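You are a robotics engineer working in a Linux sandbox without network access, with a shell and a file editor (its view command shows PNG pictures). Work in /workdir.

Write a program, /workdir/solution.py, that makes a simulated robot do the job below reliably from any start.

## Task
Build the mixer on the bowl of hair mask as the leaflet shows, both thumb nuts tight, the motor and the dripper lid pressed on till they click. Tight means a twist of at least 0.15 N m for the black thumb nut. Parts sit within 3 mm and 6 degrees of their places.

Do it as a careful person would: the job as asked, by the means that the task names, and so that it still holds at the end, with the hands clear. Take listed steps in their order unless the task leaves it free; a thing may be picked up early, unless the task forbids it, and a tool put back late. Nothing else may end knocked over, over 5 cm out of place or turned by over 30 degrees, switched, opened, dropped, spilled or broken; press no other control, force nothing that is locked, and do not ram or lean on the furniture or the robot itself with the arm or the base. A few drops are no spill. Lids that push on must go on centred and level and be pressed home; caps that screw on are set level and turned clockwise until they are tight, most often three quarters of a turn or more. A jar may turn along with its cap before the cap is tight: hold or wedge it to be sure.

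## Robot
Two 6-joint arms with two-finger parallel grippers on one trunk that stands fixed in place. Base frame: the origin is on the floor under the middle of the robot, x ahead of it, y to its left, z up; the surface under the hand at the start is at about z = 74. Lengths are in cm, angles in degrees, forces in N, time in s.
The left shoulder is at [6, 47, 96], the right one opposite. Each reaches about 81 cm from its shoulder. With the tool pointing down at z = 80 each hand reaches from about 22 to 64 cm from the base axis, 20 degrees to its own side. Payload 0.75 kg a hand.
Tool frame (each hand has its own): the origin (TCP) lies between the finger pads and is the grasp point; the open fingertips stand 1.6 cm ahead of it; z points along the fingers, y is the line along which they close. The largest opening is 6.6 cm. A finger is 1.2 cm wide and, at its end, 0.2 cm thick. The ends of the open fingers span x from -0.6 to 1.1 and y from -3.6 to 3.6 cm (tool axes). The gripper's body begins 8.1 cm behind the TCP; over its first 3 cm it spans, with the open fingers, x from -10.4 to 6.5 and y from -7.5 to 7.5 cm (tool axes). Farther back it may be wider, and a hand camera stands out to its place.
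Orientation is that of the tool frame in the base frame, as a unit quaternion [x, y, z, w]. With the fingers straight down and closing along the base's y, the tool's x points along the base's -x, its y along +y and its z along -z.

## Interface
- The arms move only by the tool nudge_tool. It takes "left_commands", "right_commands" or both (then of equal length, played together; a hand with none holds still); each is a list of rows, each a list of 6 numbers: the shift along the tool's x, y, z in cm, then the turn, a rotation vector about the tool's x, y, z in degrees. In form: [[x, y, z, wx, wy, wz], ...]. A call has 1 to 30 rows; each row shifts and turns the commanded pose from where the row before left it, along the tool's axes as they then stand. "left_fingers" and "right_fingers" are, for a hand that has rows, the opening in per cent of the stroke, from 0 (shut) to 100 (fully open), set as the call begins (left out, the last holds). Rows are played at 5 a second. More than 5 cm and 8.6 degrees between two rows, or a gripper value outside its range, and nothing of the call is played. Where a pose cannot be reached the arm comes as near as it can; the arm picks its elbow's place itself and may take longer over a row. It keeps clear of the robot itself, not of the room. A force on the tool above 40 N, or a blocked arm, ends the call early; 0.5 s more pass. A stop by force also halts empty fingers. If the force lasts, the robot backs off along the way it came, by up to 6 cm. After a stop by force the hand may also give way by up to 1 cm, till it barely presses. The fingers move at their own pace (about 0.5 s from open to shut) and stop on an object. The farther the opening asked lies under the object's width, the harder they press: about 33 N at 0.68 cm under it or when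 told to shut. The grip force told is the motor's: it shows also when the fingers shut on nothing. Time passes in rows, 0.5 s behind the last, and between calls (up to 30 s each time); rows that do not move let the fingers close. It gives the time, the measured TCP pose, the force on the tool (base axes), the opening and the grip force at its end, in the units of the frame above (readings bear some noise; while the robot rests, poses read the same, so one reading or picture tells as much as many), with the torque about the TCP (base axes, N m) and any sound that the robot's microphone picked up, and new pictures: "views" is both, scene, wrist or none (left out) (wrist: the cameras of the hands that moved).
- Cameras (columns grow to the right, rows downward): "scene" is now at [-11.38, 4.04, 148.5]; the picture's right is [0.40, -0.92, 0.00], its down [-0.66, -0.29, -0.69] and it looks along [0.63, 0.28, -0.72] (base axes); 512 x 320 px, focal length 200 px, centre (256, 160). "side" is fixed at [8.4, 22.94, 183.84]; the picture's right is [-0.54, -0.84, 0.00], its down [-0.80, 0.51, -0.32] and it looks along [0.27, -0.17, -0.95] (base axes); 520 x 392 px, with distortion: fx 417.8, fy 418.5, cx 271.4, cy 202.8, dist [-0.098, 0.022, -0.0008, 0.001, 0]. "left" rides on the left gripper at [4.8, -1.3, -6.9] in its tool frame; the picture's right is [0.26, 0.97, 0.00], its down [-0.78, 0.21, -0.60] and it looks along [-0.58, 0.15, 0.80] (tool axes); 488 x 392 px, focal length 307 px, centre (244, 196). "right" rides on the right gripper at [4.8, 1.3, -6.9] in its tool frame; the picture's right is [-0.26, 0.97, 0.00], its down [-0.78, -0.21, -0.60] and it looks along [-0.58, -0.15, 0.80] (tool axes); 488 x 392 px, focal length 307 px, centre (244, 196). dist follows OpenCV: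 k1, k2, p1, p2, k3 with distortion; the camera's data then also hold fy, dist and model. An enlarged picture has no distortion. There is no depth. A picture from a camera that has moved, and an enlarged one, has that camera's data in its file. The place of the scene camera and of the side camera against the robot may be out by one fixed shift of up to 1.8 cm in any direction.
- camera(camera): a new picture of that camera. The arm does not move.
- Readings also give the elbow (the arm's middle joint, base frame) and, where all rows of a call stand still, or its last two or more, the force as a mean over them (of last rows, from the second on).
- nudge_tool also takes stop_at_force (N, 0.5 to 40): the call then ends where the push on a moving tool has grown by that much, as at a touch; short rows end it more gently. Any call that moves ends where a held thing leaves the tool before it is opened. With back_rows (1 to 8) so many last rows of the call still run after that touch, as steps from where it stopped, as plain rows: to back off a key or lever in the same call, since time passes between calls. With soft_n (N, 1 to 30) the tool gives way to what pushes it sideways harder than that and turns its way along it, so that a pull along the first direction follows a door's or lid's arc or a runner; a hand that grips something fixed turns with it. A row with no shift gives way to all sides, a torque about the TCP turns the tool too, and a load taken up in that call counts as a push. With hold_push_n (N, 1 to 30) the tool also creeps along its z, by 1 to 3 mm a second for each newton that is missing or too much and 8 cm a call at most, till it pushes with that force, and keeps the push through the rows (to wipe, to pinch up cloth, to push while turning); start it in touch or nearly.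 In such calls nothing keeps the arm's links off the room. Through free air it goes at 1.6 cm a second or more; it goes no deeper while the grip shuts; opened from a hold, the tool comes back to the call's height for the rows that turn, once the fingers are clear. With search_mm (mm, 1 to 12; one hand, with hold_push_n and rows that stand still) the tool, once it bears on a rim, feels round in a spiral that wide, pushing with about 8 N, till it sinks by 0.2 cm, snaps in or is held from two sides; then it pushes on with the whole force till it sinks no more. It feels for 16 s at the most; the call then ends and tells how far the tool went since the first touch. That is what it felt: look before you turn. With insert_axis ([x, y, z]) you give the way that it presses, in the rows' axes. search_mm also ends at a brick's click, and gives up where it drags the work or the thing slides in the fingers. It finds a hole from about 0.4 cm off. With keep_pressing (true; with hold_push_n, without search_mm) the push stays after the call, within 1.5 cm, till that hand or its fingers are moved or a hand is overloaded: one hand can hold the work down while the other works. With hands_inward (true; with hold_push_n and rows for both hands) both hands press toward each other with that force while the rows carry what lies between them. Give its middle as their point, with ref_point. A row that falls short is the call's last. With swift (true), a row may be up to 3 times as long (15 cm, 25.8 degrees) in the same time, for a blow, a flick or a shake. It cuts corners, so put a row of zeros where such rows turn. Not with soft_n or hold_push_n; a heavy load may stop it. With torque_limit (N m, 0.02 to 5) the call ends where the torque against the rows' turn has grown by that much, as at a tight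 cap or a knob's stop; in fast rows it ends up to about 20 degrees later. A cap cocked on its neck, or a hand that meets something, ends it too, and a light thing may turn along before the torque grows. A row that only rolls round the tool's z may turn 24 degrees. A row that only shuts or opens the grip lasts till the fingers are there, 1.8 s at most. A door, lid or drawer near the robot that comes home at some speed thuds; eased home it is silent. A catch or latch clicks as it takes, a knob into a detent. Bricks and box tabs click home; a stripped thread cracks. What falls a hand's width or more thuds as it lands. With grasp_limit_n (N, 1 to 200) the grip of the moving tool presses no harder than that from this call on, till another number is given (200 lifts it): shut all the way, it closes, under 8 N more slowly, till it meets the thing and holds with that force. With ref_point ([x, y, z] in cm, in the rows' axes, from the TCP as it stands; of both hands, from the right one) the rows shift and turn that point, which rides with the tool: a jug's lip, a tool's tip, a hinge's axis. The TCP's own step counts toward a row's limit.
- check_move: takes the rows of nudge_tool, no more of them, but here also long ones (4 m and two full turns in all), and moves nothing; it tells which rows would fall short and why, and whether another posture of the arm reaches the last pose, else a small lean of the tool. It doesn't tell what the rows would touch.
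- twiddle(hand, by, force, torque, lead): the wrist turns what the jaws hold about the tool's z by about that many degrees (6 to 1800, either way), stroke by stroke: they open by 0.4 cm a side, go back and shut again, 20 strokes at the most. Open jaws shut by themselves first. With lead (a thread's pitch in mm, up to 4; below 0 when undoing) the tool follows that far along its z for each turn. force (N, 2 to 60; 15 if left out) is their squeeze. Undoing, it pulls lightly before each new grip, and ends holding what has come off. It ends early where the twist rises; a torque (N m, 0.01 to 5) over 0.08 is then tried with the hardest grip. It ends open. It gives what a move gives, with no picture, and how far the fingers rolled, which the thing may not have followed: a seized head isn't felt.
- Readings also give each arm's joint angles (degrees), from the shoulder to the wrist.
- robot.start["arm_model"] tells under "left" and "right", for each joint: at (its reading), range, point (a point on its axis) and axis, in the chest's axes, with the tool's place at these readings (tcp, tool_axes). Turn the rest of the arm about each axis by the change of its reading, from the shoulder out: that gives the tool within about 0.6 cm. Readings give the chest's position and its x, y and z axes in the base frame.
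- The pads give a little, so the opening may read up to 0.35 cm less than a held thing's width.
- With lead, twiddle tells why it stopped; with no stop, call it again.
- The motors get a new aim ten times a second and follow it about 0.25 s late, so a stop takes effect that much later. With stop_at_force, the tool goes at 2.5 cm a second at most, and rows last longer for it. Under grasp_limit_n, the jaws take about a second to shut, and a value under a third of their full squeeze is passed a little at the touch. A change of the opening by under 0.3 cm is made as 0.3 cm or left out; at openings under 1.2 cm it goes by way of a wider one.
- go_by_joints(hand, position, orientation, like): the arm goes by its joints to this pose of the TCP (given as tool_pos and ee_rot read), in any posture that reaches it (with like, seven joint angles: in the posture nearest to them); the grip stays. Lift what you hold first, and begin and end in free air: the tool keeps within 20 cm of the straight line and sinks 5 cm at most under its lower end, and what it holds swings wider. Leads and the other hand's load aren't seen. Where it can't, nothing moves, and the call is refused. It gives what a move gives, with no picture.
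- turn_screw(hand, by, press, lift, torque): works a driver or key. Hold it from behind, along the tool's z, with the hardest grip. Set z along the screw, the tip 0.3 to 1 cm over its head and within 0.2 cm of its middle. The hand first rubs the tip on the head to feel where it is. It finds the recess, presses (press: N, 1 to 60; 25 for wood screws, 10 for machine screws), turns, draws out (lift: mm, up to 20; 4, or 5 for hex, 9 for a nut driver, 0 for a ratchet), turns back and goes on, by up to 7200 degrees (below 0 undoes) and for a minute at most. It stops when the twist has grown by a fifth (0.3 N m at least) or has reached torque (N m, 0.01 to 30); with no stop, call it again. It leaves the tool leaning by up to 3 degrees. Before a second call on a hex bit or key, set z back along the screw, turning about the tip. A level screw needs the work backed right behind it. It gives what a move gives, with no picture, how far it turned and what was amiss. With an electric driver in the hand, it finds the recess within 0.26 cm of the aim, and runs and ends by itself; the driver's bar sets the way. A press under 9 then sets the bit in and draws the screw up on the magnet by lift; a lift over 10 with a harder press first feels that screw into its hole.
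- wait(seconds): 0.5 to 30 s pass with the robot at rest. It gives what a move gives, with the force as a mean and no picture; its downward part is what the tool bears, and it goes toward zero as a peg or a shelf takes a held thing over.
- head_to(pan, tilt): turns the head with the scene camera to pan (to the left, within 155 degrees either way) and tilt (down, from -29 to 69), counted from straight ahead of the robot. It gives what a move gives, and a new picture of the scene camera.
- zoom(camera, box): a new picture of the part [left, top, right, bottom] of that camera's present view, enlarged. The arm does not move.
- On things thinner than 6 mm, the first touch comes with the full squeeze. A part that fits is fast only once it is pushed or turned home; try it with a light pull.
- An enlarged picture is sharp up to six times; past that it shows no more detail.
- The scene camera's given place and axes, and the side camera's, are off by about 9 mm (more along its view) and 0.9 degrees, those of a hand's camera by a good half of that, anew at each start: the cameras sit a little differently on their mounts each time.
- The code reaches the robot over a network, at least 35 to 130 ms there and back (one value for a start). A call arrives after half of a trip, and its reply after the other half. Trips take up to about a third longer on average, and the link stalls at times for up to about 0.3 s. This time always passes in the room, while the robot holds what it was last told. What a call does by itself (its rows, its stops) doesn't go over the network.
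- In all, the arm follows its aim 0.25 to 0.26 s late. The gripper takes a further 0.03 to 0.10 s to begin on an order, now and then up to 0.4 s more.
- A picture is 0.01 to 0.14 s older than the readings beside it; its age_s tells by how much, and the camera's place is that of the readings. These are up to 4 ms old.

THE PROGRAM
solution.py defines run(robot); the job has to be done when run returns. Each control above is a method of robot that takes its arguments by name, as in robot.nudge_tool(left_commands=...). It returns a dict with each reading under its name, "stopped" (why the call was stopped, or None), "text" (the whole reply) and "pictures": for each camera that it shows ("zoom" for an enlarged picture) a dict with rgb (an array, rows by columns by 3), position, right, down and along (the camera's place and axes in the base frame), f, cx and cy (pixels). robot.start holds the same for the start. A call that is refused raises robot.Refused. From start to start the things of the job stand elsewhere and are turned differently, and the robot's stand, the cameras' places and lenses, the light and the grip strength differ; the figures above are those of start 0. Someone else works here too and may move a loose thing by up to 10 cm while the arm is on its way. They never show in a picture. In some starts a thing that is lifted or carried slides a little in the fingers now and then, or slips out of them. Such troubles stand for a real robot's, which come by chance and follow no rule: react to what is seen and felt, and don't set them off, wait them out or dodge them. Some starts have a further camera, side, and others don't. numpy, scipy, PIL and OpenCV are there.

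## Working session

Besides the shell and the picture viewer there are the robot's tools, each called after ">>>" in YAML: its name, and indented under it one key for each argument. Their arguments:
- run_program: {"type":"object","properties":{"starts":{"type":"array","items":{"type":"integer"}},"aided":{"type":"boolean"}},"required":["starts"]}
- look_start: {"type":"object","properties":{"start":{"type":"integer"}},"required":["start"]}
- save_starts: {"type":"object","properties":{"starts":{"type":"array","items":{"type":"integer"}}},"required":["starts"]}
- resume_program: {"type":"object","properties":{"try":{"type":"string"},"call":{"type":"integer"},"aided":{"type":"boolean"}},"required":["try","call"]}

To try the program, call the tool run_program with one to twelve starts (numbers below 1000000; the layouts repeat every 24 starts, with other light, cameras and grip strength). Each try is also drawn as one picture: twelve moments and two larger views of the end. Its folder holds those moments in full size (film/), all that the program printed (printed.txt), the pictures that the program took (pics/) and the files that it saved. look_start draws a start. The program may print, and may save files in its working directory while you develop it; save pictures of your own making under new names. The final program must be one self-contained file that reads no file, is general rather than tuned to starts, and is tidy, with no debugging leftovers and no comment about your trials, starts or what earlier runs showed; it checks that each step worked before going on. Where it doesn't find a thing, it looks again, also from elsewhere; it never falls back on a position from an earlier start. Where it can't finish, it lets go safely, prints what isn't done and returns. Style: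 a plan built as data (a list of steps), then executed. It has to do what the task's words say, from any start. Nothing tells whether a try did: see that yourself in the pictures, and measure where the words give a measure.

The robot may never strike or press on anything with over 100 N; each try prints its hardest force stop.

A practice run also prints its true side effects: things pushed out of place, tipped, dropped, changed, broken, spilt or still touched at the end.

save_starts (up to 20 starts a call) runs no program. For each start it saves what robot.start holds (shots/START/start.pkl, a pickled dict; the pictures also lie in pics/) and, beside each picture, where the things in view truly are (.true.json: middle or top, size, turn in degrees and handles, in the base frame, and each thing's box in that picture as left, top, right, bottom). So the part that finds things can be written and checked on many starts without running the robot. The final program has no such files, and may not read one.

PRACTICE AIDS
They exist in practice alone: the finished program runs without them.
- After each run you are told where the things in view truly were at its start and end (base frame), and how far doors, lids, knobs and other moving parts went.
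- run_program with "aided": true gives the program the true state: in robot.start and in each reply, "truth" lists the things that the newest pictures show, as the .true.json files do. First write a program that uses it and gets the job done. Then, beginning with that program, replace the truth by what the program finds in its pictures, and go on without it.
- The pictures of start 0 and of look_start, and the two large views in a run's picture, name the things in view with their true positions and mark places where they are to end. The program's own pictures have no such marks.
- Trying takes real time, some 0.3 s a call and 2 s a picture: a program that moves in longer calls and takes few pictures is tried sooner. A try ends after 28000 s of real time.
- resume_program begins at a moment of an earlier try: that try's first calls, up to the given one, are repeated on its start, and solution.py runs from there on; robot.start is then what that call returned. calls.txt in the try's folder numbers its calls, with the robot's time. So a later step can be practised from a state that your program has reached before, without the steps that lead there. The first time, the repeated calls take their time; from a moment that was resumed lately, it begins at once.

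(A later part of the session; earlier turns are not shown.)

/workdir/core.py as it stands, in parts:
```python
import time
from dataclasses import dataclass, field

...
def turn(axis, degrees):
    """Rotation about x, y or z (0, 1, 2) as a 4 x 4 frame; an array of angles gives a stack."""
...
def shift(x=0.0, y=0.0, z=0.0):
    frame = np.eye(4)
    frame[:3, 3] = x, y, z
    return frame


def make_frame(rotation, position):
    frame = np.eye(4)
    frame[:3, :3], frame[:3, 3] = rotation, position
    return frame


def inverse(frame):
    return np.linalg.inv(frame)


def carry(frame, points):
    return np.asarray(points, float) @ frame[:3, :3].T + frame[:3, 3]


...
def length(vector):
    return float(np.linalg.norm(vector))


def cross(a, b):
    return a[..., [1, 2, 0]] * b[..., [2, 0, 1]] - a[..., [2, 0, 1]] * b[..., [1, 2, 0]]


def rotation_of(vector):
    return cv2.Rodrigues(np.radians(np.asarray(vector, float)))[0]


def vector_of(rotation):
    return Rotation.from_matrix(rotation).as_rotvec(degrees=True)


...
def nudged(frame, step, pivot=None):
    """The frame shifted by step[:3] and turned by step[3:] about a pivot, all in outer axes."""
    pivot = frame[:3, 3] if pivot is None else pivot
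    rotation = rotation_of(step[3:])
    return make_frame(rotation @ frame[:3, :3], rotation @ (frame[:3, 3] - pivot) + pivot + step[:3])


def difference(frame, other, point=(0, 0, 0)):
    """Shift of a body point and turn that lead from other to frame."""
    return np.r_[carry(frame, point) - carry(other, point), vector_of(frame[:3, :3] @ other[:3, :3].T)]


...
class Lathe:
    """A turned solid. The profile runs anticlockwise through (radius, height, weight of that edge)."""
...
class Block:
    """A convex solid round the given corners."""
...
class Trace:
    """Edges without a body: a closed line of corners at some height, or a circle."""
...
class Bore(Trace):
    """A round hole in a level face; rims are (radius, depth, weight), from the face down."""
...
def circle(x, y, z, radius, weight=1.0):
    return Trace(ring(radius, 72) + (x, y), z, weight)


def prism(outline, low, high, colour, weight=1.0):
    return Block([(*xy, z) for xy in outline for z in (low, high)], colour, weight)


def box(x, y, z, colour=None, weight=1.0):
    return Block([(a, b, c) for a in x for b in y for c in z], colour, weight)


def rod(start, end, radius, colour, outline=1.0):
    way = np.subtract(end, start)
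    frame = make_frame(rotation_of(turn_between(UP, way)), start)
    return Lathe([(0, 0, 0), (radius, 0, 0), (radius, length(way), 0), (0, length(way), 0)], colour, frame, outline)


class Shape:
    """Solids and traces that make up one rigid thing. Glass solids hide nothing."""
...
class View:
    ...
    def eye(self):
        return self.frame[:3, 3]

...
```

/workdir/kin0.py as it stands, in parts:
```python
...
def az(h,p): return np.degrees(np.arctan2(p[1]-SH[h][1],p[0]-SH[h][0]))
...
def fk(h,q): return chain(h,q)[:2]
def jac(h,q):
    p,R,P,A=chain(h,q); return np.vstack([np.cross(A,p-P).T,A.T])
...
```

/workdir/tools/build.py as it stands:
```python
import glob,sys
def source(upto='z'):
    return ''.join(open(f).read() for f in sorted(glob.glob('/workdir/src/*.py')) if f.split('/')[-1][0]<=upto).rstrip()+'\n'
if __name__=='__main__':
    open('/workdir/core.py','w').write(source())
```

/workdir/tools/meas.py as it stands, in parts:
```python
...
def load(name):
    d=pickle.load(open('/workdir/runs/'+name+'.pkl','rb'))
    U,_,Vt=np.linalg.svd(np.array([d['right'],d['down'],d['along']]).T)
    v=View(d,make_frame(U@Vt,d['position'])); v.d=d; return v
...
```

View /workdir/runs/004_start0/leaf.png

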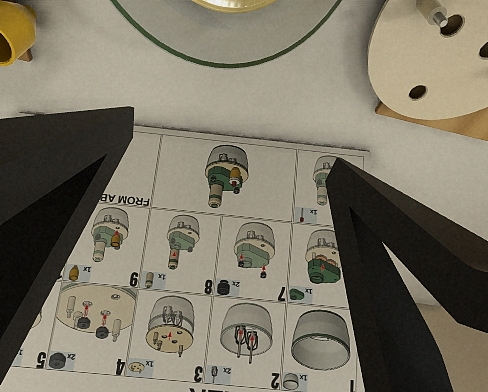

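```bash
cd /workdir; cat > src/c_parts.py <<'E'
# ---------------------------------------------------------------- the parts and the hand


@dataclass(eq=False)
class Kind:
    """A sort of part. Its z axis points up once it is fitted."""

    name: str
    shape: Shape
    bands: tuple = ()        # (radius, low, high) of the round stretches that the fingers may take
    handle: tuple = (0, 0)   # where the axis of those stretches lies
    period: float = 0.0      # the turn after which it looks the same; 0 for a plain turned part
    keyed: bool = False      # it has to be fitted at a given turn
    stands: bool = True      # it may be set down upright on the way
    heft: float = 0.0        # how much it matters to hold it near its middle


def toothed(count, root, tip, height, colour):
    tooth = [(root, -0.11, 0), (tip, -0.047, 0), (tip, 0.047, 0), (root, 0.11, 0)]
    outline = np.vstack([carry(turn(2, 360 * k / count), tooth)[:, :2] for k in range(count)])
    return Lathe([(0.3, 0, 0), (tip, 0, 0), (tip, height, 0), (0.3, height, 0)], colour, outline=0), Trace(outline, height)


def post(x, y, foot, wide, shoulder, slim, top, colour, chamfer=0.1):
    return Lathe([(0, foot, 0), (wide, foot, 0.5), (wide, shoulder, 0.5), (slim, shoulder, 0.5), (slim, top - chamfer, 0.4),
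                  (slim - chamfer, top, 1), (0, top, 0)], colour, shift(x, y))


SHAFTS = ((2.2, 0.0), (-2.2, 0.0))
STUDS = ((5.5, 0.4), (-5.5, 0.4))
DRIVE = (1.2, 3.72)
SPOUT = (0.0, -5.5)
WIRE = ((0.63, 0, 0.44), (1.93, 0, 0.82), (1.93, 0, 4.55), (0.3, 0, 5.98))

BOWL = Kind("bowl", Shape(
    Lathe([(0, 0, 0), (6.3, 0, 0.5), (7.8, 8.0, 1), (7.8, 8.6, 1), (7.8, 8.8, 0.2), (7.4, 8.8, 0.2), (6.4, 1.5, 0), (0, 1.5, 0)],
          "glass", outline=0),
    Lathe([(0, 1.5, 0), (6.4, 1.5, 0), (6.54, 2.13, 1), (0, 2.13, 0)], "yellow", outline=0),
    *[Lathe([(0, 2.13, 0), (0.3, 2.13, 1), (0.3, 3.52, 2), (0.14, 3.72, 3), (0, 3.72, 0)], "steel", shift(x, y), 2) for x, y in SHAFTS]),
    period=180, keyed=True)
BEATER = Kind("beater", Shape(
    Lathe([(0, 0, 0), (0.63, 0, 1), (0.63, 2.55, 0.5), (0.3, 3.03, 0.3), (0.3, 10.27, 1), (0.17, 10.4, 2), (0, 10.4, 0)], "steel"),
    *[rod(carry(turn(2, a), p), carry(turn(2, a), q), 0.095, "steel", 0.5) for a in (0, 90, 180, 270) for p, q in zip(WIRE, WIRE[1:])]),
    bands=((0.3, 6.4, 10.3),), period=90, stands=False, heft=0.05)
LID = Kind("lid", Shape(
    Lathe([(0, -1.27, 0), (7.3, -1.27, 0), (7.3, -0.45, 0), (8, -0.45, 0.5), (8, 0, 1), (0, 0, 0)], "cream"),
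    *[Bore(x, y, 0, [(0.88, 0, 2), (0.79, 0.1, 2)]) for x, y in SHAFTS], Bore(*SPOUT, 0, [(0.82, 0, 2), (0.73, 0.1, 2)]),
    *[post(x, y, 0, 0.6, 2.83, 0.3, 4.13, "cream") for x, y in STUDS], post(*DRIVE, 0, 0.8, 0.9, 0.4, 3.24, "cream")),
    bands=((0.4, 0.9, 3.14),), handle=DRIVE, period=360, keyed=True)
BUSH = Kind("bush", Shape(
    Lathe([(0.323, 0, 0.5), (0.637, 0, 0.5), (0.757, 0.12, 0.5), (0.757, 0.49, 0.5), (1.1, 0.49, 1), (1.1, 1.4, 1), (0.323, 1.4, 1)], "grey")),
    bands=((1.1, 0.49, 1.4),))
ORANGE = Kind("orange gear", Shape(
    *toothed(28, 1.883, 2.17, 0.75, "orange"), Lathe([(0.3, 0.75, 0), (0.837, 0.75, 1), (0.837, 1.6, 2), (0.3, 1.6, 2)], "orange", outline=2)),
    bands=((0.837, 0.75, 1.6),), period=360 / 28)
BLUE = Kind("blue gear", Shape(
    *toothed(20, 1.283, 1.56, 0.87, "blue"), Lathe([(0.38, 0.87, 0), (0.71, 0.87, 0.5), (0.71, 2.6, 1), (0.38, 2.6, 1)], "blue")),
    bands=((0.73, 0.87, 2.6),), period=360 / 20)
COVER = Kind("cover", Shape(
    prism([(s * x, y) for s in (1, -1) for x, y in ((4.61, -3.0), (6.62, -1.21), (6.62, 2.39), (2.8, 6.42))], 0, 3.26, "green"),
    Lathe([(2.25, 3.26, 0.5), (2.585, 3.26, 0.5), (2.585, 4.8, 1), (2.25, 4.8, 1)], "green", shift(*DRIVE)),
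    circle(*DRIVE, 3.26, 0.96), *[circle(x, y, 3.26, 0.36, 2) for x, y in STUDS]),
    bands=((2.585, 3.26, 4.8),), handle=DRIVE, period=360, keyed=True)
NUT = Kind("thumb nut", Shape(
    Lathe([(0.328, 0.1, 0.5), (0.44, 0, 0.5), (0.717, 0, 1), (0.717, 0.706, 0.5), (0.98, 0.706, 0.3), (1.08, 0.81, 0.7), (1.08, 2.0, 1),
           (0.328, 2.0, 1)], "black")),
    bands=((1.09, 0.81, 2.0), (0.717, 0, 0.7)))
MOTOR = Kind("motor", Shape(
    Lathe([(0, 0.8, 0), (1.09, 0.8, 0), (1.09, 0, 0.7), (2.045, 0, 0.5), (2.2, 0.155, 0.7), (2.2, 6.21, 0), (0, 6.21, 0)], "cream"),
    Lathe([(0, 6.21, 0), (2.2, 6.21, 1), (2.2, 7.4, 1), (0, 7.4, 0)], "green"),
    Lathe([(0, 7.4, 0), (2.2, 7.4, 0), (2.2, 8.78, 0.3), (1.774, 9.4, 0.5), (0, 9.4, 0)], "cream"),
    Lathe([(0, 9.4, 0), (1.084, 9.4, 1), (1.084, 9.7, 0.7), (0, 9.8, 0)], "green")),
    bands=((2.2, 0.2, 8.75),), heft=0.25)
DRIPPER = Kind("dripper", Shape(
    Lathe([(0.29, 0, 1), (0.545, 0, 0.5), (0.693, 0.15, 0.5), (0.693, 1.2, 0.7), (1.09, 1.2, 1), (1.9, 3.0, 0.5), (1.9, 6.2, 1),
           (1.6, 6.2, 1), (1.6, 3.1, 0), (0.29, 1.3, 0)], "yellow")),
    bands=((1.9, 3.0, 6.2), (0.693, 0.15, 1.2)), stands=False, heft=0.05)
CAP = Kind("dripper lid", Shape(
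    Lathe([(0.282, 0, 0.3), (1.45, 0, 0.3), (1.55, 0.5, 0), (2.0, 0.5, 1), (2.0, 1.5, 1), (0.485, 1.5, 1.5), (0.282, 1.3, 1.5)], "white")),
    bands=((2.0, 0.5, 1.5),))
PIN = Kind("drip pin", Shape(
    Lathe([(0, 0, 0), (0.15, 0, 0.5), (0.25, 0.1, 0.5), (0.25, 5.52, 0), (0, 5.52, 0)], "steel"),
    Lathe([(0, 5.52, 0), (0.75, 5.52, 1), (0.75, 7.04, 0.7), (0.6, 7.2, 0.7), (0, 7.2, 0)], "red")),
    bands=((0.75, 5.52, 7.05), (0.25, 0.5, 5.5)), stands=False)

TIP = 1.64
STROKE = 6.6
FINGER = ((TIP, -0.155, 0.837, 0.0, 0.156), (-3.0, -1.83, 1.75, 0.47, 2.21), (-4.4, -2.3, 2.1, 0.6, 3.1), (-8.1, -2.0, 2.6, 0.6, 3.4))
PALM = (((-2.3, 2.7), (-7.5, 7.5), (-10.6, -8.1)), ((2.7, 6.5), (-2.6, 2.6), (-9.6, -6.5)),
        ((-10.4, -2.3), (-2.4, 2.4), (-14.5, -9.0)), ((-3.2, 3.2), (-3.6, 3.6), (-22.0, -10.6)))


def finger_blocks(gap, sections, grown=0.0):
    return [Block([(x, side * (gap / 2 + y), z + grown) for z, x0, x1, y0, y1 in sections
                   for x in (x0 - grown, x1 + grown) for y in (y0, y1 + grown)], "black") for side in (1, -1)]


@cache
def hand_shape(gap):
    """The hand with its fingers at a gap, a little larger than life."""
    return Shape(*finger_blocks(gap, FINGER[:2], 0.04), *finger_blocks(gap, FINGER[1:], 0.1), *[box(*sides, "black") for sides in PALM])


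def fill(low, high, radius):
    """Middles of a row of balls that just fills a stretch."""
    inner = max(high - low - 2 * radius, 0)
    return (low + high) / 2 + np.linspace(-inner / 2, inner / 2, int(np.ceil(inner / (1.5 * radius))) + 1)


@cache
def hand_balls(gap):
    """Rows of x, y, z and radius that fill the hand."""
    balls, z = [], TIP - 0.1
    while z > -8:
        x0, x1, y0, y1 = (np.interp(-z, [-row[0] for row in FINGER], [row[k] for row in FINGER]) for k in range(1, 5))
        radius = (y1 - y0) / 2
        balls += [(x, side * (gap / 2 + y0 + radius), z, radius) for x in fill(x0, x1, radius) for side in (1, -1)]
        z -= 1.6 * radius
    for sides in PALM:
        radius = min(high - low for low, high in sides) / 2
        balls += [(*middle, 1.1 * radius) for middle in product(*[fill(low, high, radius) for low, high in sides])]
    return np.array(balls)


E
cat > src/e_belief.py <<'E'
# ---------------------------------------------------------------- what is known, and how well


def doubt(position, angle, axes=np.eye(3)):
    """Covariance of a frame that is good to so many cm and degrees along the given axes."""
    both = np.kron(np.eye(2), axes)
    return both @ np.diag(np.r_[np.broadcast_to(position, 3), np.broadcast_to(angle, 3)] ** 2.0) @ both.T


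class Belief:
    """One Kalman filter over the arms' errors, the cameras' mounts and the places of all things."""

    SIZE = 6 * 40

    def __init__(self):
        self.nodes, self.cov = [], np.zeros((self.SIZE, self.SIZE))

    def enrol(self, node):
        self.nodes.append(node)
        return slice(6 * len(self.nodes) - 6, 6 * len(self.nodes))

    def reset(self, node, spread):
        self.cov[node.slot] = self.cov[:, node.slot] = 0
        self.cov[node.slot, node.slot] = spread

    def absorb(self, slopes, before, step, after):
        """Takes in that slopes @ state, known to within before, turned out to be step to within after."""
        gain = self.cov @ slopes.T @ np.linalg.inv(before)
        for node, change in zip(self.nodes, (gain @ step).reshape(-1, 6)):
            node.correct(change)
        self.cov -= gain @ (before - after) @ gain.T
        self.cov = (self.cov + self.cov.T) / 2


class Node:
    """An uncertain frame that rides on its parent, or stands in the room."""

    def __init__(self, belief, parent, local, spread):
        self.belief, self.slot = belief, belief.enrol(self)
        self.attach(parent, local, spread)

    def attach(self, parent, local, spread):
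        self.parent, self.local = parent, local
        self.belief.reset(self, spread)

    @property
    def frame(self):
        return self.local if self.parent is None else self.parent.frame @ self.local

    def loosen(self, position, angle):
        """Allows for an unseen movement; the figures are along the room's axes."""
        self.belief.cov[self.slot, self.slot] += doubt(position, angle, self.frame[:3, :3].T)

    def correct(self, change):
        self.local = self.local @ make_frame(rotation_of(change[3:]), change[:3])

    def own_motion(self, pivot):
        frame = self.frame
        axes = frame[:3, :3]
        return np.block([[axes, np.radians(cross(axes.T, pivot - frame[:3, 3])).T], [np.zeros((3, 3)), axes]])

    def motion(self, pivot):
        """How the body point at pivot shifts and turns with each figure of the belief."""
        slopes = np.zeros((6, Belief.SIZE)) if self.parent is None else self.parent.motion(pivot)
        slopes[:, self.slot] = self.own_motion(pivot)
        return slopes


class Thing(Node):
    def __init__(self, belief, kind, frame, spread):
        super().__init__(belief, None, frame, spread)
        self.kind, self.fitted = kind, False

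    @property
    def body(self):
        return self.kind.shape, self.frame

    @property
    def centre(self):
        return carry(self.frame, self.kind.shape.centre)


E
cat > src/f_arm.py <<'E'
# ---------------------------------------------------------------- an arm

LOWEST = np.array([-100.0, -60.0, 20.0, -168.0, 12.0, -168.0])
HIGHEST = np.array([150.0, 68.0, 165.0, 168.0, 123.0, 168.0])
FRICTION = np.array([0.17, 0.58, 0.35, 0.15, 0.22, 0.18])   # degrees by which each joint trails its aim
STIFFNESS = np.array([43.0, 265.0, 227.0, 10.4, 37.0, 10.4])   # N m to the radian
FLANGE = shift(20) @ turn(1, 90)
UPPER_ARM = np.hypot(6, 30)
STILL = [0.0] * 6


def linkage(mirror, joints):
    """Frames of the six joints and of the tool, for one posture or a stack of them."""
    q = np.moveaxis(joints, -1, 0)
    waist = shift(6, -47 * mirror, 96) @ turn(2, mirror * q[0])
    shoulder = waist @ turn(1, q[1])
    elbow = shoulder @ shift(6, 0, 30) @ turn(1, q[2] - 90)
    forearm = elbow @ shift(30) @ turn(0, mirror * q[3])
    wrist = forearm @ turn(1, q[4])
    roll = wrist @ turn(0, mirror * q[5])
    return waist, shoulder, elbow, forearm, wrist, roll, roll @ FLANGE


def postures(mirror, tools):
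    """Joint angles that give the tool frames. Where a frame is too far, the elbow comes out straight."""
    x, y, z = np.moveaxis(tools[..., :3, 3] - 20 * tools[..., :3, 2] - (6, -47 * mirror, 96), -1, 0)
    heading, span = np.degrees(np.arctan2(y, x)), np.sqrt(x * x + y * y + z * z)
    lift = np.degrees(np.arccos(np.clip((UPPER_ARM ** 2 + span ** 2 - 900) / (2 * UPPER_ARM * span), -1, 1)))
    fold = np.degrees(np.arccos(np.clip((UPPER_ARM ** 2 + 900 - span ** 2) / (60 * UPPER_ARM), -1, 1)))
    kink = np.degrees(np.arctan2(6, 30))
    shoulder, elbow = np.degrees(np.arctan2(np.hypot(x, y), z)) - lift - kink, 180 - fold + kink
    rest = turn(1, 90 - shoulder - elbow) @ turn(2, -heading) @ tools @ turn(1, -90)
    forearm, roll = np.arctan2(rest[..., 1, 0], -rest[..., 2, 0]), np.arctan2(rest[..., 0, 1], rest[..., 0, 2])
    wrist = np.arccos(np.clip(rest[..., 0, 0], -1, 1))
    return np.stack([mirror * heading, shoulder, elbow, *np.degrees([mirror * forearm, wrist, mirror * roll])], -1)


def strain(joints):
    """How awkward each posture is; infinite beyond the joints' ranges."""
    room = np.minimum(joints - LOWEST, HIGHEST - joints)
    cost = (np.maximum(1 - room / (20, 10, 25, 25, 22, 25), 0) ** 2).sum(-1) * 2 + (joints[..., 3] / 120) ** 2 + (joints[..., 5] / 400) ** 2
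    return np.where(room.min(-1) > 0, cost, np.inf)


def camera_frame(picture):
    u, _, v = np.linalg.svd(np.array([picture["right"], picture["down"], picture["along"]], float).T)
    return make_frame(u @ v, picture["position"])


class Arm(Node):
    """An arm as the node of its true tool frame: its six unknowns are the errors of its joints' readings."""

    def __init__(self, robot, belief, side):
        self.robot, self.side, self.mirror = robot, side, 1 if side == "right" else -1
        self.belief, self.slot, self.errors = belief, belief.enrol(self), np.zeros(6)
        belief.reset(self, np.diag([1.0, 1.2, 1.2, 2.5, 2.0, 3.0]) ** 2)
        self.foot = shift(6, -47 * self.mirror, 96)
        self.parent = Node(belief, None, self.foot, doubt(0.2, 0.2))
        self.note(robot.start)
        self.aim, self.droop, self.load = self.joints.copy(), np.array([0.05, -0.35, -0.1, 0.0, 0.0, 0.1]), None
        self.lens = inverse(linkage(self.mirror, self.joints)[-1]) @ camera_frame(robot.start["pictures"][side])
        self.camera = Node(belief, self, self.lens, doubt(0.4, 0.45))

    # where it is

    def note(self, reply):
        tool = make_frame(Rotation.from_quat(reply[self.side + "_ee_rot"]).as_matrix(), reply[self.side + "_tool_pos"])
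        self.joints, self.gap = postures(self.mirror, tool), float(reply[self.side + "_finger_gap"])
        self.reply = reply

    def note_picture(self, picture):
        self.joints = postures(self.mirror, camera_frame(picture) @ inverse(self.lens))

    def correct(self, change):
        self.errors = self.errors + change

    def links(self, joints):
        stand = self.parent.local @ inverse(self.foot)
        return [stand @ frame for frame in linkage(self.mirror, joints + self.errors)]

    def tool_at(self, joints):
        return self.links(joints)[-1]

    def solve(self, tools):
        return postures(self.mirror, self.foot @ inverse(self.parent.local) @ tools) - self.errors

    @property
    def frame(self):
        return self.tool_at(self.joints)

    @property
    def body(self):
        return hand_shape(round(self.gap, 1)), self.frame

    def own_motion(self, pivot):
        links = np.array(self.links(self.joints)[:6])
        axes = links[np.arange(6), :3, [2, 1, 1, 0, 1, 0]] * np.where([1, 0, 0, 1, 0, 1], self.mirror, 1)[:, None]
        return np.vstack([np.radians(cross(axes, pivot - links[:, :3, 3])).T, axes.T])

    def limb_balls(self, joints):
        """Balls along the upper arm and the forearm."""
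        _, shoulder, elbow, wrist = (frame[..., None, :3, 3] for frame in self.links(joints)[:4])
        share = np.linspace(0, 1, 7)[:, None]
        middles = np.concatenate([shoulder + share * (elbow - shoulder), elbow + share * (wrist - elbow)], -2)
        return np.concatenate([middles, np.full(middles.shape[:-1] + (1,), 4.5)], -1)

    # how it moves

    def rows(self, aims, pace):
        """Rows that lead the commanded pose through the aims, joint by joint in step."""
        corners = np.vstack([self.aim, aims])
        fine = np.vstack([np.linspace(a, b, 20, endpoint=False) for a, b in zip(corners, corners[1:])] + [corners[-1]])
        tools = linkage(self.mirror, fine)[-1]
        steps = inverse(tools[:-1]) @ tools[1:]
        effort = np.maximum.reduce([np.linalg.norm(steps[:, :3, 3], axis=1) / 3.5, np.linalg.norm(vector_of(steps[:, :3, :3]), axis=1) / 6.5,
                                    np.abs(np.diff(fine, axis=0)).max(1) / 12]) / pace
        done = np.r_[0, np.cumsum(effort + 1e-9)]
        share = np.linspace(0, 1, int(np.ceil(1.25 * done[-1])) + 1)[1:]
        marks = (share - 0.25 * np.sin(2 * np.pi * share) / (2 * np.pi)) * done[-1]
        stops = np.array([np.interp(marks, done, column) for column in fine.T]).T
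        tools = linkage(self.mirror, np.vstack([self.aim, stops]))[-1]
        steps = inverse(tools[:-1]) @ tools[1:]
        return np.c_[steps[:, :3, 3], vector_of(steps[:, :3, :3])].tolist()

    def play(self, rows, gap=None, **options):
        """Sends rows. Returns why they were cut short, if they were."""
        if gap is not None:
            options[self.side + "_fingers"] = float(np.clip(100 * gap / STROKE, 0, 100))
        self.heard = ""
        for first in range(0, len(rows), 30):
            self.note(self.robot.nudge_tool(**{self.side + "_commands": rows[first:first + 30]}, **options))
            self.heard += self.reply["text"]
            if self.reply["stopped"]:
                return self.reply["stopped"]
        return None

    def send(self, aims, pace=1.0, rest=0, **options):
        stopped = self.play(self.rows(aims, pace) + [STILL] * rest, **options)
        self.aim = self.joints + self.droop if stopped else np.array(aims[-1])
        return stopped

    def follow(self, path, pace=1.0, rest=1, **options):
        """Goes through postures, with each joint's aim set ahead by its friction."""
        aims, before, slack = [], self.joints, self.aim - self.joints
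        for joints in path:
            change = joints - before
            moving = np.abs(change) > 0.04
            slack = np.where(moving, self.droop + np.sign(change) * FRICTION, slack - change)
            aims.append(joints + slack)
            before = joints
        start = self.joints
        stopped = self.send(aims, pace, rest, **options)
        return stopped

    def learn_droop(self, change):
        moved = np.abs(change) > 0.25
        self.droop += 0.5 * moved * np.clip(self.aim - self.joints - np.sign(change) * FRICTION - self.droop, -0.6, 0.6)

    def line(self, goal, step=1.0):
        """Postures along the straight way from where the tool is to a goal frame."""
        start = self.frame
        way = difference(goal, start)
        count = int(max(length(way[:3]) / step, length(way[3:]) / 5)) + 1
        return self.solve(np.array([nudged(start, way * k / count) for k in range(1, count + 1)]))

    def glide(self, goal, pace=0.5, **options):
        path = self.line(goal)
        change = path[-1] - (path[-2] if len(path) > 1 else self.joints)
        stopped = self.follow(path, pace, **options)
        return stopped

    def fingers(self, gap, **options):
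        return self.play([STILL] * 3, gap, **options)


E
sed -i 's/^from dataclasses import dataclass, field/from dataclasses import dataclass, field\nfrom functools import cache\nfrom itertools import product/' src/a_base.py
python3 tools/build.py; python3 -c "
from core import *
import kin0
q=np.array([20,10,80,30,70,-40.])
for m,h in((-1,'left'),(1,'right')):
    T=linkage(m,q)[-1]; print(np.abs(T-make_frame(kin0.fk(h,q)[1],kin0.fk(h,q)[0])).max(),postures(m,T))
print(len(hand_balls(2.0)), (hand_balls(2.0)[:,2]>-8).sum())
"
```

```text
2.7755575615628914e-17 [ 20.  10.  80.  30.  70. -40.]
2.7755575615628914e-17 [ 20.  10.  80.  30.  70. -40.]
140 102
```

```bash
cd /workdir; python3 - <<'E'
s=open('src/f_arm.py').read()
a=s.index('    def follow(self')
s=s[:a]+'''    def follow(self, path, pace=1.0, rest=1, free=True, **options):
        """Goes through postures, with each joint's aim set ahead by its friction. In free air it learns the droop."""
        start = at = self.joints
        aims, way = [self.aim], np.zeros(6)
        for joints in path:
            moving = np.abs(joints - at) > 0.04
            way = np.where(moving, np.sign(joints - at), way)
            if len(aims) == 1:
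                aims.append(np.where(moving, at + self.droop + 0.8 * way * FRICTION, self.aim))
            aims.append(np.where(moving, joints + self.droop + way * FRICTION, aims[-1]))
            at = np.where(moving, joints, at)
        stopped = self.send(aims[1:], pace, rest, **options)
        if free and not stopped:
            miss = np.clip(at - self.joints, -0.6, 0.6)
            self.droop += np.where(np.abs(self.joints - start) > 0.1, 0.5, 0.25) * np.abs(way) * miss
        return stopped

    def line(self, goal, step=1.0):
        """Postures along the straight way from where the tool is to a goal frame."""
        start = self.frame
        way = difference(goal, start)
        count = int(max(length(way[:3]) / step, length(way[3:]) / 5)) + 1
        return self.solve(np.array([nudged(start, way * k / count) for k in range(1, count + 1)]))

    def glide(self, goal, pace=0.5, **options):
        return self.follow(self.line(goal), pace, **options)

    def fingers(self, gap, **options):
        return self.play([STILL] * 3, gap, **options)


'''
open('src/f_arm.py','w').write(s)
E
python3 tools/build.py
cat > solution.py <<'E'
import sys,os,time,pickle
sys.path.insert(0,'/workdir')
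from core import *
import kin0
np.set_printoptions(precision=2,suppress=True,linewidth=180)
def run(robot):
    B=Belief(); a=Arm(robot,B,'left'); rng=np.random.default_rng(0); log=[]
    def T(p,tilt=0,roll=0): return make_frame(kin0.tool(kin0.az('left',p),tilt,roll),p)
    for i in range(8):
        p=np.array([rng.uniform(36,48),rng.uniform(15,45),rng.uniform(94,97)]); G=T(p,rng.uniform(0,20),rng.uniform(-90,90))
        a.follow([a.solve(shift(0,0,3)@G)]); out=[]
        for dz in (1,.7,.5,.3,.1,-.2,-.5):
            g=shift(0,0,dz)@G; a.glide(g); e=difference(a.frame,g); out.append(np.r_[T(p)[:3,:3].T@e[:3]*100,length(e[3:])*100])
        log.append(('servo',np.array(out),a.droop.copy()))
    # press on the table
    p=np.array([33,20,78.]); G=T(p); a.follow([a.solve(shift(0,0,14)@G)],gap=0.6); a.glide(G); 
    for k in range(16):
        a.send([a.solve(shift(0,0,-1.5-.35*k)@G)],rest=2); log.append(('press',a.aim.copy(),a.joints.copy(),a.reply['left_mean force'],a.reply['left_ft_torque'],a.reply['stopped'],a.reply['left_tool_pos']))
        if a.reply['stopped']: print(a.reply['text'][:600]); break
    a.glide(G); a.glide(G); log.append(('up',a.aim.copy(),a.joints.copy()))
    def raw(tag,rows,**k):
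        a.note(robot.nudge_tool(left_commands=rows,**k)); r=a.reply; print(tag,r['left_tool_pos'],r['left_force'],r['stopped'],r['time_s'],[l for l in r['text'].split('\n') if ':' not in l[:30]])
    def sync():
        a.note(robot.go_by_joints(hand='left',position=G[:3,3].tolist(),orientation=Rotation.from_matrix(G[:3,:3]).as_quat().tolist())); print('sync',a.reply['left_tool_pos'])
    sync()
    raw('stopf',[[0,0,.3,0,0,0]]*16,stop_at_force=5); raw('still',[STILL]*3); raw('up',[[0,0,-1,0,0,0]]*3+[STILL]*2); sync()
    raw('dn',[[0,0,1,0,0,0]]*2); raw('hold',[STILL]*15,hold_push_n=10); raw('still',[STILL]*3); raw('up',[[0,0,-1,0,0,0]]*3+[STILL]*2); sync()
    raw('dn',[[0,0,1,0,0,0]]*2); raw('hold',[STILL]*15,hold_push_n=28); raw('still',[STILL]*3); raw('up',[[0,0,-1,0,0,0]]*3+[STILL]*2); sync()
    pickle.dump(log,open('log.pkl','wb'))
E
```

```text
(no output)
```

>>> run_program:
  starts: [0]
  aided: true

```text
start 0: the program crashed; ended at 95 s after 75 calls; force stops 1, the hardest at 50 N; side effects: none; picture: runs/012_start0/film.png
truly, at the start (base frame, cm): mixer bowl middle [46.6, 19.0, 78.4], turned -99.0 degrees; wire beater middle [34.2, 56.9, 80.0], turned -25.0 degrees; orange gear middle [33.9, -25.6, 75.4], turned 122.0 degrees; wire beater middle [35.0, 37.4, 80.0], turned -135.0 degrees; grey bush middle [41.6, 59.8, 75.5], turned -95.0 degrees; orange gear middle [57.9, -23.8, 75.6], turned 105.0 degrees; bowl lid middle [50.5, 39.7, 77.5], turned 78.0 degrees; blue gear middle [37.4, -6.7, 76.1], turned 91.0 degrees; gear cover middle [45.4, -6.2, 77.2], turned -92.0 degrees; oil dripper middle [57.8, 2.2, 77.1], turned 139.0 degrees; red drip pin middle [57.3, -18.1, 78.7], turned -92.0 degrees; black thumb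 nut middle [55.7, -14.8, 75.8], turned -109.0 degrees; black thumb nut middle [37.0, -1.3, 75.8], turned -4.0 degrees; cordless motor middle [47.2, -23.2, 77.0], turned 74.0 degrees; dripper lid middle [60.6, -12.1, 75.5], turned -97.0 degrees; parts board middle [46.5, -11.7, 77.3], turned -92.0 degrees
truly, at the end (base frame, cm): mixer bowl middle [46.6, 19.0, 78.4], turned -99.0 degrees; wire beater middle [34.2, 56.9, 80.0], turned -25.0 degrees; orange gear middle [33.9, -25.6, 75.4], turned 122.0 degrees; wire beater middle [35.0, 37.4, 80.0], turned -135.0 degrees; grey bush middle [41.6, 59.8, 75.5], turned -95.0 degrees; orange gear middle [57.9, -23.8, 75.6], turned 105.0 degrees; bowl lid middle [50.5, 39.7, 77.5], turned 78.0 degrees; blue gear middle [37.4, -6.7, 76.1], turned 91.0 degrees; gear cover middle [45.4, -6.2, 77.2], turned -92.0 degrees; oil dripper middle [57.8, 2.2, 77.1], turned 139.0 degrees; red drip pin middle [57.3, -18.1, 78.7], turned -92.0 degrees; black thumb nut middle [55.7, -14.8, 75.8], turned -109.0 degrees; black thumb nut middle [37.0, -1.3, 75.8], turned -4.0 degrees; cordless motor middle [47.2, -23.2, 77.0], turned 74.0 degrees; dripper lid middle [60.6, -12.1, 75.5], turned -97.0 degrees; parts board middle [44.6, 50.5, 75.4], turned -91.0 degrees
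Traceback (most recent call last):
  File "solution.py", line 18, in run
    a.send([a.solve(shift(0,0,-1.5-.35*k)@G)],rest=2); log.append(('press',a.aim.copy(),a.joints.copy(),a.reply['left_mean force'],a.reply['left_ft_torque'],a.reply['stopped'],a.reply['left_tool_pos']))
                                                                                                        ~~~~~~~^^^^^^^^^^^^^^^^^^^
KeyError: 'left_mean force'
```

```bash
cd /workdir; cat > /tmp/c.py <<'E'
import sys,glob; sys.path.insert(0,'/workdir/tools')
from meas import *
import kin0
np.set_printoptions(precision=2,suppress=True,linewidth=220)
L=pickle.load(open('/workdir/runs/012_start0/log.pkl','rb'))
for l in L:
    if l[0]=='servo': print(' | '.join(' '.join('%d'%x for x in r) for r in l[1]),l[2])
for l in L:
    if l[0]=='press':
        J=kin0.jac('left',l[2]); J[:3]/=100; tau=np.radians(l[1]-l[2])*STIFFNESS
        print(l[1]-l[2],l[3],l[4],np.linalg.solve(J.T,tau),J.T@np.r_[l[3],l[4]],l[6])
E
python3 /tmp/c.py
```

```text
Traceback (most recent call last):
  File "/tmp/c.py", line 5, in <module>
    L=pickle.load(open('/workdir/runs/012_start0/log.pkl','rb'))
                  ~~~~^^^^^^^^^^^^^^^^^^^^^^^^^^^^^^^^^^^^^^^^^
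FileNotFoundError: [Errno 2] No such file or directory: '/workdir/runs/012_start0/log.pkl'
```

```bash
cd /workdir; sed -i "s/a.reply\['left_mean force'\]/a.reply.get('left_mean force',a.reply['left_force'])/; s/print(a.reply\['text'\]\[:600\])/print(a.reply['stopped'])/" solution.py; tail -5 runs/012_start0/calls.txt | cut -c1-300
```

```text
71 91.0 s nudge_tool
72 92.2 s nudge_tool
73 93.3 s nudge_tool
74 94.5 s nudge_tool
75 95.4 s nudge_tool
```

>>> run_program:
  starts: [0]

```text
start 0: the program ran to its end; ended at 117 s after 91 calls; force stops 2, the hardest at 44 N; side effects: none; picture: runs/013_start0/film.png
truly, at the start (base frame, cm): mixer bowl middle [46.6, 19.0, 78.4], turned -99.0 degrees; wire beater middle [34.2, 56.9, 80.0], turned -25.0 degrees; orange gear middle [33.9, -25.6, 75.4], turned 122.0 degrees; wire beater middle [35.0, 37.4, 80.0], turned -135.0 degrees; grey bush middle [41.6, 59.8, 75.5], turned -95.0 degrees; orange gear middle [57.9, -23.8, 75.6], turned 105.0 degrees; bowl lid middle [50.5, 39.7, 77.5], turned 78.0 degrees; blue gear middle [37.4, -6.7, 76.1], turned 91.0 degrees; gear cover middle [45.4, -6.2, 77.2], turned -92.0 degrees; oil dripper middle [57.8, 2.2, 77.1], turned 139.0 degrees; red drip pin middle [57.3, -18.1, 78.7], turned -92.0 degrees; black thumb nut middle [55.7, -14.8, 75.8], turned -109.0 degrees; black thumb nut middle [37.0, -1.3, 75.8], turned -4.0 degrees; cordless motor middle [47.2, -23.2, 77.0], turned 74.0 degrees; dripper lid middle [60.6, -12.1, 75.5], turned -97.0 degrees; parts board middle [46.5, -11.7, 77.3], turned -92.0 degrees
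truly, at the end (base frame, cm): mixer bowl middle [46.6, 19.0, 78.4], turned -99.0 degrees; wire beater middle [34.2, 56.9, 80.0], turned -25.0 degrees; orange gear middle [33.9, -25.6, 75.4], turned 122.0 degrees; wire beater middle [35.0, 37.4, 80.0], turned -135.0 degrees; grey bush middle [41.6, 59.8, 75.5], turned -95.0 degrees; orange gear middle [57.9, -23.8, 75.6], turned 105.0 degrees; bowl lid middle [50.5, 39.7, 77.5], turned 78.0 degrees; blue gear middle [37.4, -6.7, 76.1], turned 91.0 degrees; gear cover middle [45.4, -6.2, 77.2], turned -92.0 degrees; oil dripper middle [57.8, 2.2, 77.1], turned 139.0 degrees; red drip pin middle [57.3, -18.1, 78.7], turned -92.0 degrees; black thumb nut middle [55.7, -14.8, 75.8], turned -109.0 degrees; black thumb nut middle [37.0, -1.3, 75.8], turned -4.0 degrees; cordless motor middle [47.2, -23.2, 77.0], turned 74.0 degrees; dripper lid middle [60.6, -12.1, 75.5], turned -97.0 degrees; parts board middle [44.6, 50.5, 75.4], turned -91.0 degrees
stopped in row 3 (left hand): the force on the tool passed its limit at 43 N (the readings are from after the stop); the commanded pose is now the measured one
sync [32.88, 20.18, 77.79]
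stopf [32.8, 20.26, 75.58] [-1.0, 1.2, -0.8] stopped in row 10 (left hand): the force on the tool changed by as much as was asked; the commanded pose now lies on the row's line, as far along as the tool got 99.5 ["left joints allow a turn about the tool's z of: [170.0, -170.0]"]
still [32.79, 20.27, 75.58] [3.8, -3.1, -0.2] None 100.7 ["left joints allow a turn about the tool's z of: [170.0, -170.0]"]
up [32.45, 20.64, 77.87] [0.3, 0.9, -7.3] None 102.2 ["left joints allow a turn about the tool's z of: [170.0, -170.0]"]
sync [32.71, 20.39, 77.69]
dn [32.82, 20.27, 75.82] [0.2, -1.0, 4.1] None 104.0 ["left joints allow a turn about the tool's z of: [170.0, -170.0]"]
hold [32.83, 20.29, 75.55] [-2.5, 2.8, 14.8] None 107.5 ["left joints allow a turn about the tool's z of: [170.0, -170.0]"]
still [32.83, 20.29, 75.55] [-1.8, 3.5, 15.5] None 108.7 ["left joints allow a turn about the tool's z of: [170.0, -170.0]"]
up [32.52, 20.55, 77.24] [2.8, -3.6, -8.1] None 110.3 ["left joints allow a turn about the tool's z of: [170.0, -170.0]"]
sync [32.56, 20.52, 77.25]
dn [32.76, 20.31, 75.82] [-1.4, 2.2, 3.8] None 112.0 ["left joints allow a turn about the tool's z of: [170.0, -170.0]"]
hold [32.76, 20.31, 75.57] [-1.5, 0.8, -0.5] stopped in row 4 (left hand): the force on the tool passed its limit at 44 N (the readings are from after the stop); the commanded pose is now the measured one 113.3 ["left joints allow a turn about the tool's z of: [170.0, -170.0]"]
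still [32.76, 20.31, 75.57] [1.1, -0.3, 2.6] None 114.5 ["left joints allow a turn about the tool's z of: [170.0, -170.0]"]
up [32.61, 20.48, 78.0] [2.4, -2.7, -6.5] None 116.0 ["left joints allow a turn about the tool's z of: [170.0, -170.0]"]
sync [32.71, 20.3, 77.68]
```

```bash
cd /workdir; sed -i 's/012_start0/013_start0/' /tmp/c.py; python3 /tmp/c.py
```

```text
0 -8 -16 33 | -4 -9 -1 31 | -2 -9 3 33 | -2 -9 0 33 | -1 1 2 11 | 3 -7 5 27 | 4 -2 -9 16 [ 0.1  -0.25 -0.02 -0.38 -0.03  0.43]
1 -4 -10 9 | -1 -2 0 7 | 1 -5 7 15 | -3 -6 3 38 | 2 -2 -6 36 | 1 4 0 24 | 0 -3 -6 30 [ 0.15 -0.25 -0.05 -0.74 -0.12  0.38]
-6 12 19 24 | -1 6 14 39 | 0 5 11 36 | -2 -6 -6 24 | -2 9 -15 35 | -2 -4 0 30 | 6 0 2 36 [ 0.09 -0.46 -0.08 -0.15  0.14  0.22]
0 -9 5 53 | -6 -11 0 24 | -3 0 -4 21 | 2 -2 8 36 | 7 -2 -8 25 | -9 -4 -5 35 | -5 2 1 29 [ 0.31 -0.18 -0.31 -0.69  0.41  0.68]
-6 2 -16 30 | 5 3 -7 30 | 12 3 -6 22 | -2 3 -5 24 | -5 7 -2 31 | 0 12 11 17 | -4 15 0 25 [ 0.04  0.06 -0.33 -0.06  0.21  0.32]
0 -19 16 59 | -3 -2 0 50 | -9 2 -16 31 | -12 0 4 8 | -1 -5 -4 38 | -6 -2 12 23 | 0 -7 -10 29 [ 0.28 -0.23 -0.26 -0.97  0.3   0.77]
6 7 -3 47 | -8 4 10 23 | 1 0 -3 35 | 0 -4 -16 32 | -3 6 -9 32 | -2 0 -10 30 | -9 3 -5 45 [ 0.2  -0.12 -0.21 -0.65  0.05  0.55]
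-6 -11 0 27 | -8 4 -7 37 | -4 -6 2 29 | 7 -6 15 13 | -7 2 -9 25 | 10 10 2 22 | -1 4 -3 15 [ 0.27 -0.07 -0.32 -0.62  0.3   0.75]
[ 0.17  0.45  0.23 -0.03 -0.43 -0.04] [0.1, 0.19, 4.3] [0.2, 0.29, 0.12] [-0.21 -0.23 -6.21 -0.15 -0.24 -0.01] [-0.2  -1.29 -0.46  0.11  0.36  0.12] [33.2, 19.95, 76.88]
[ 0.12  0.54  0.21 -0.03 -0.49 -0.09] [-1.52, 1.78, 4.63] [0.2, 0.31, 0.12] [ 0.68 -0.94 -7.37 -0.05 -0.09 -0.02] [-0.19 -0.96  0.48  0.12  0.82  0.12] [33.17, 19.93, 76.58]
[ 0.1   0.51  0.18 -0.03 -0.44 -0.1 ] [-1.62, 2.06, 4.67] [0.21, 0.29, 0.1] [ 0.82 -1.04 -6.92 -0.   -0.03 -0.02] [-0.22 -0.92  0.6   0.07  0.87  0.1 ] [33.16, 19.93, 76.2]
[ 0.05  0.44  0.23  0.07 -0.57 -0.08] [-2.23, 2.36, 4.13] [0.24, 0.27, 0.07] [-0.34  0.26 -6.32 -0.34 -0.3  -0.02] [-0.11 -0.57  1.01  0.06  1.01  0.07] [33.13, 19.94, 75.82]
[ 0.09  0.6   0.25  0.07 -0.74 -0.04] [-2.21, 2.56, 8.88] [0.14, 0.18, 0.11] [ 0.14 -0.37 -8.49 -0.29 -0.29 -0.01] [-0.21 -2.49  0.06  0.07  0.9   0.11] [33.16, 19.95, 75.58]
[ 0.14  1.19  0.12 -0.03 -1.05  0.08] [-2.68, 2.77, 18.22] [0.43, 0.4, 0.11] [  5.29  -5.7  -16.23   0.67   0.55   0.02] [-0.14 -5.61 -1.1   0.06  1.34  0.11] [33.17, 19.95, 75.58]
[ 0.15  1.7   0.1  -0.03 -1.55  0.09] [-5.09, 5.82, 27.16] [0.54, 0.43, 0.1] [  8.4   -8.82 -23.37   1.06   0.93   0.02] [-0.31 -8.15 -0.96 -0.03  2.2   0.1 ] [33.18, 19.95, 75.57]
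[ 0.12 -0.16 -0.1  -0.36  0.09  0.39] [-8.44, 8.05, 36.52] [0.0, 0.06, 0.04] [-0.17 -0.42  2.14  0.26 -0.13  0.07] [  0.06 -11.58  -1.61   0.09   2.35   0.04] [33.16, 19.95, 75.58]
```

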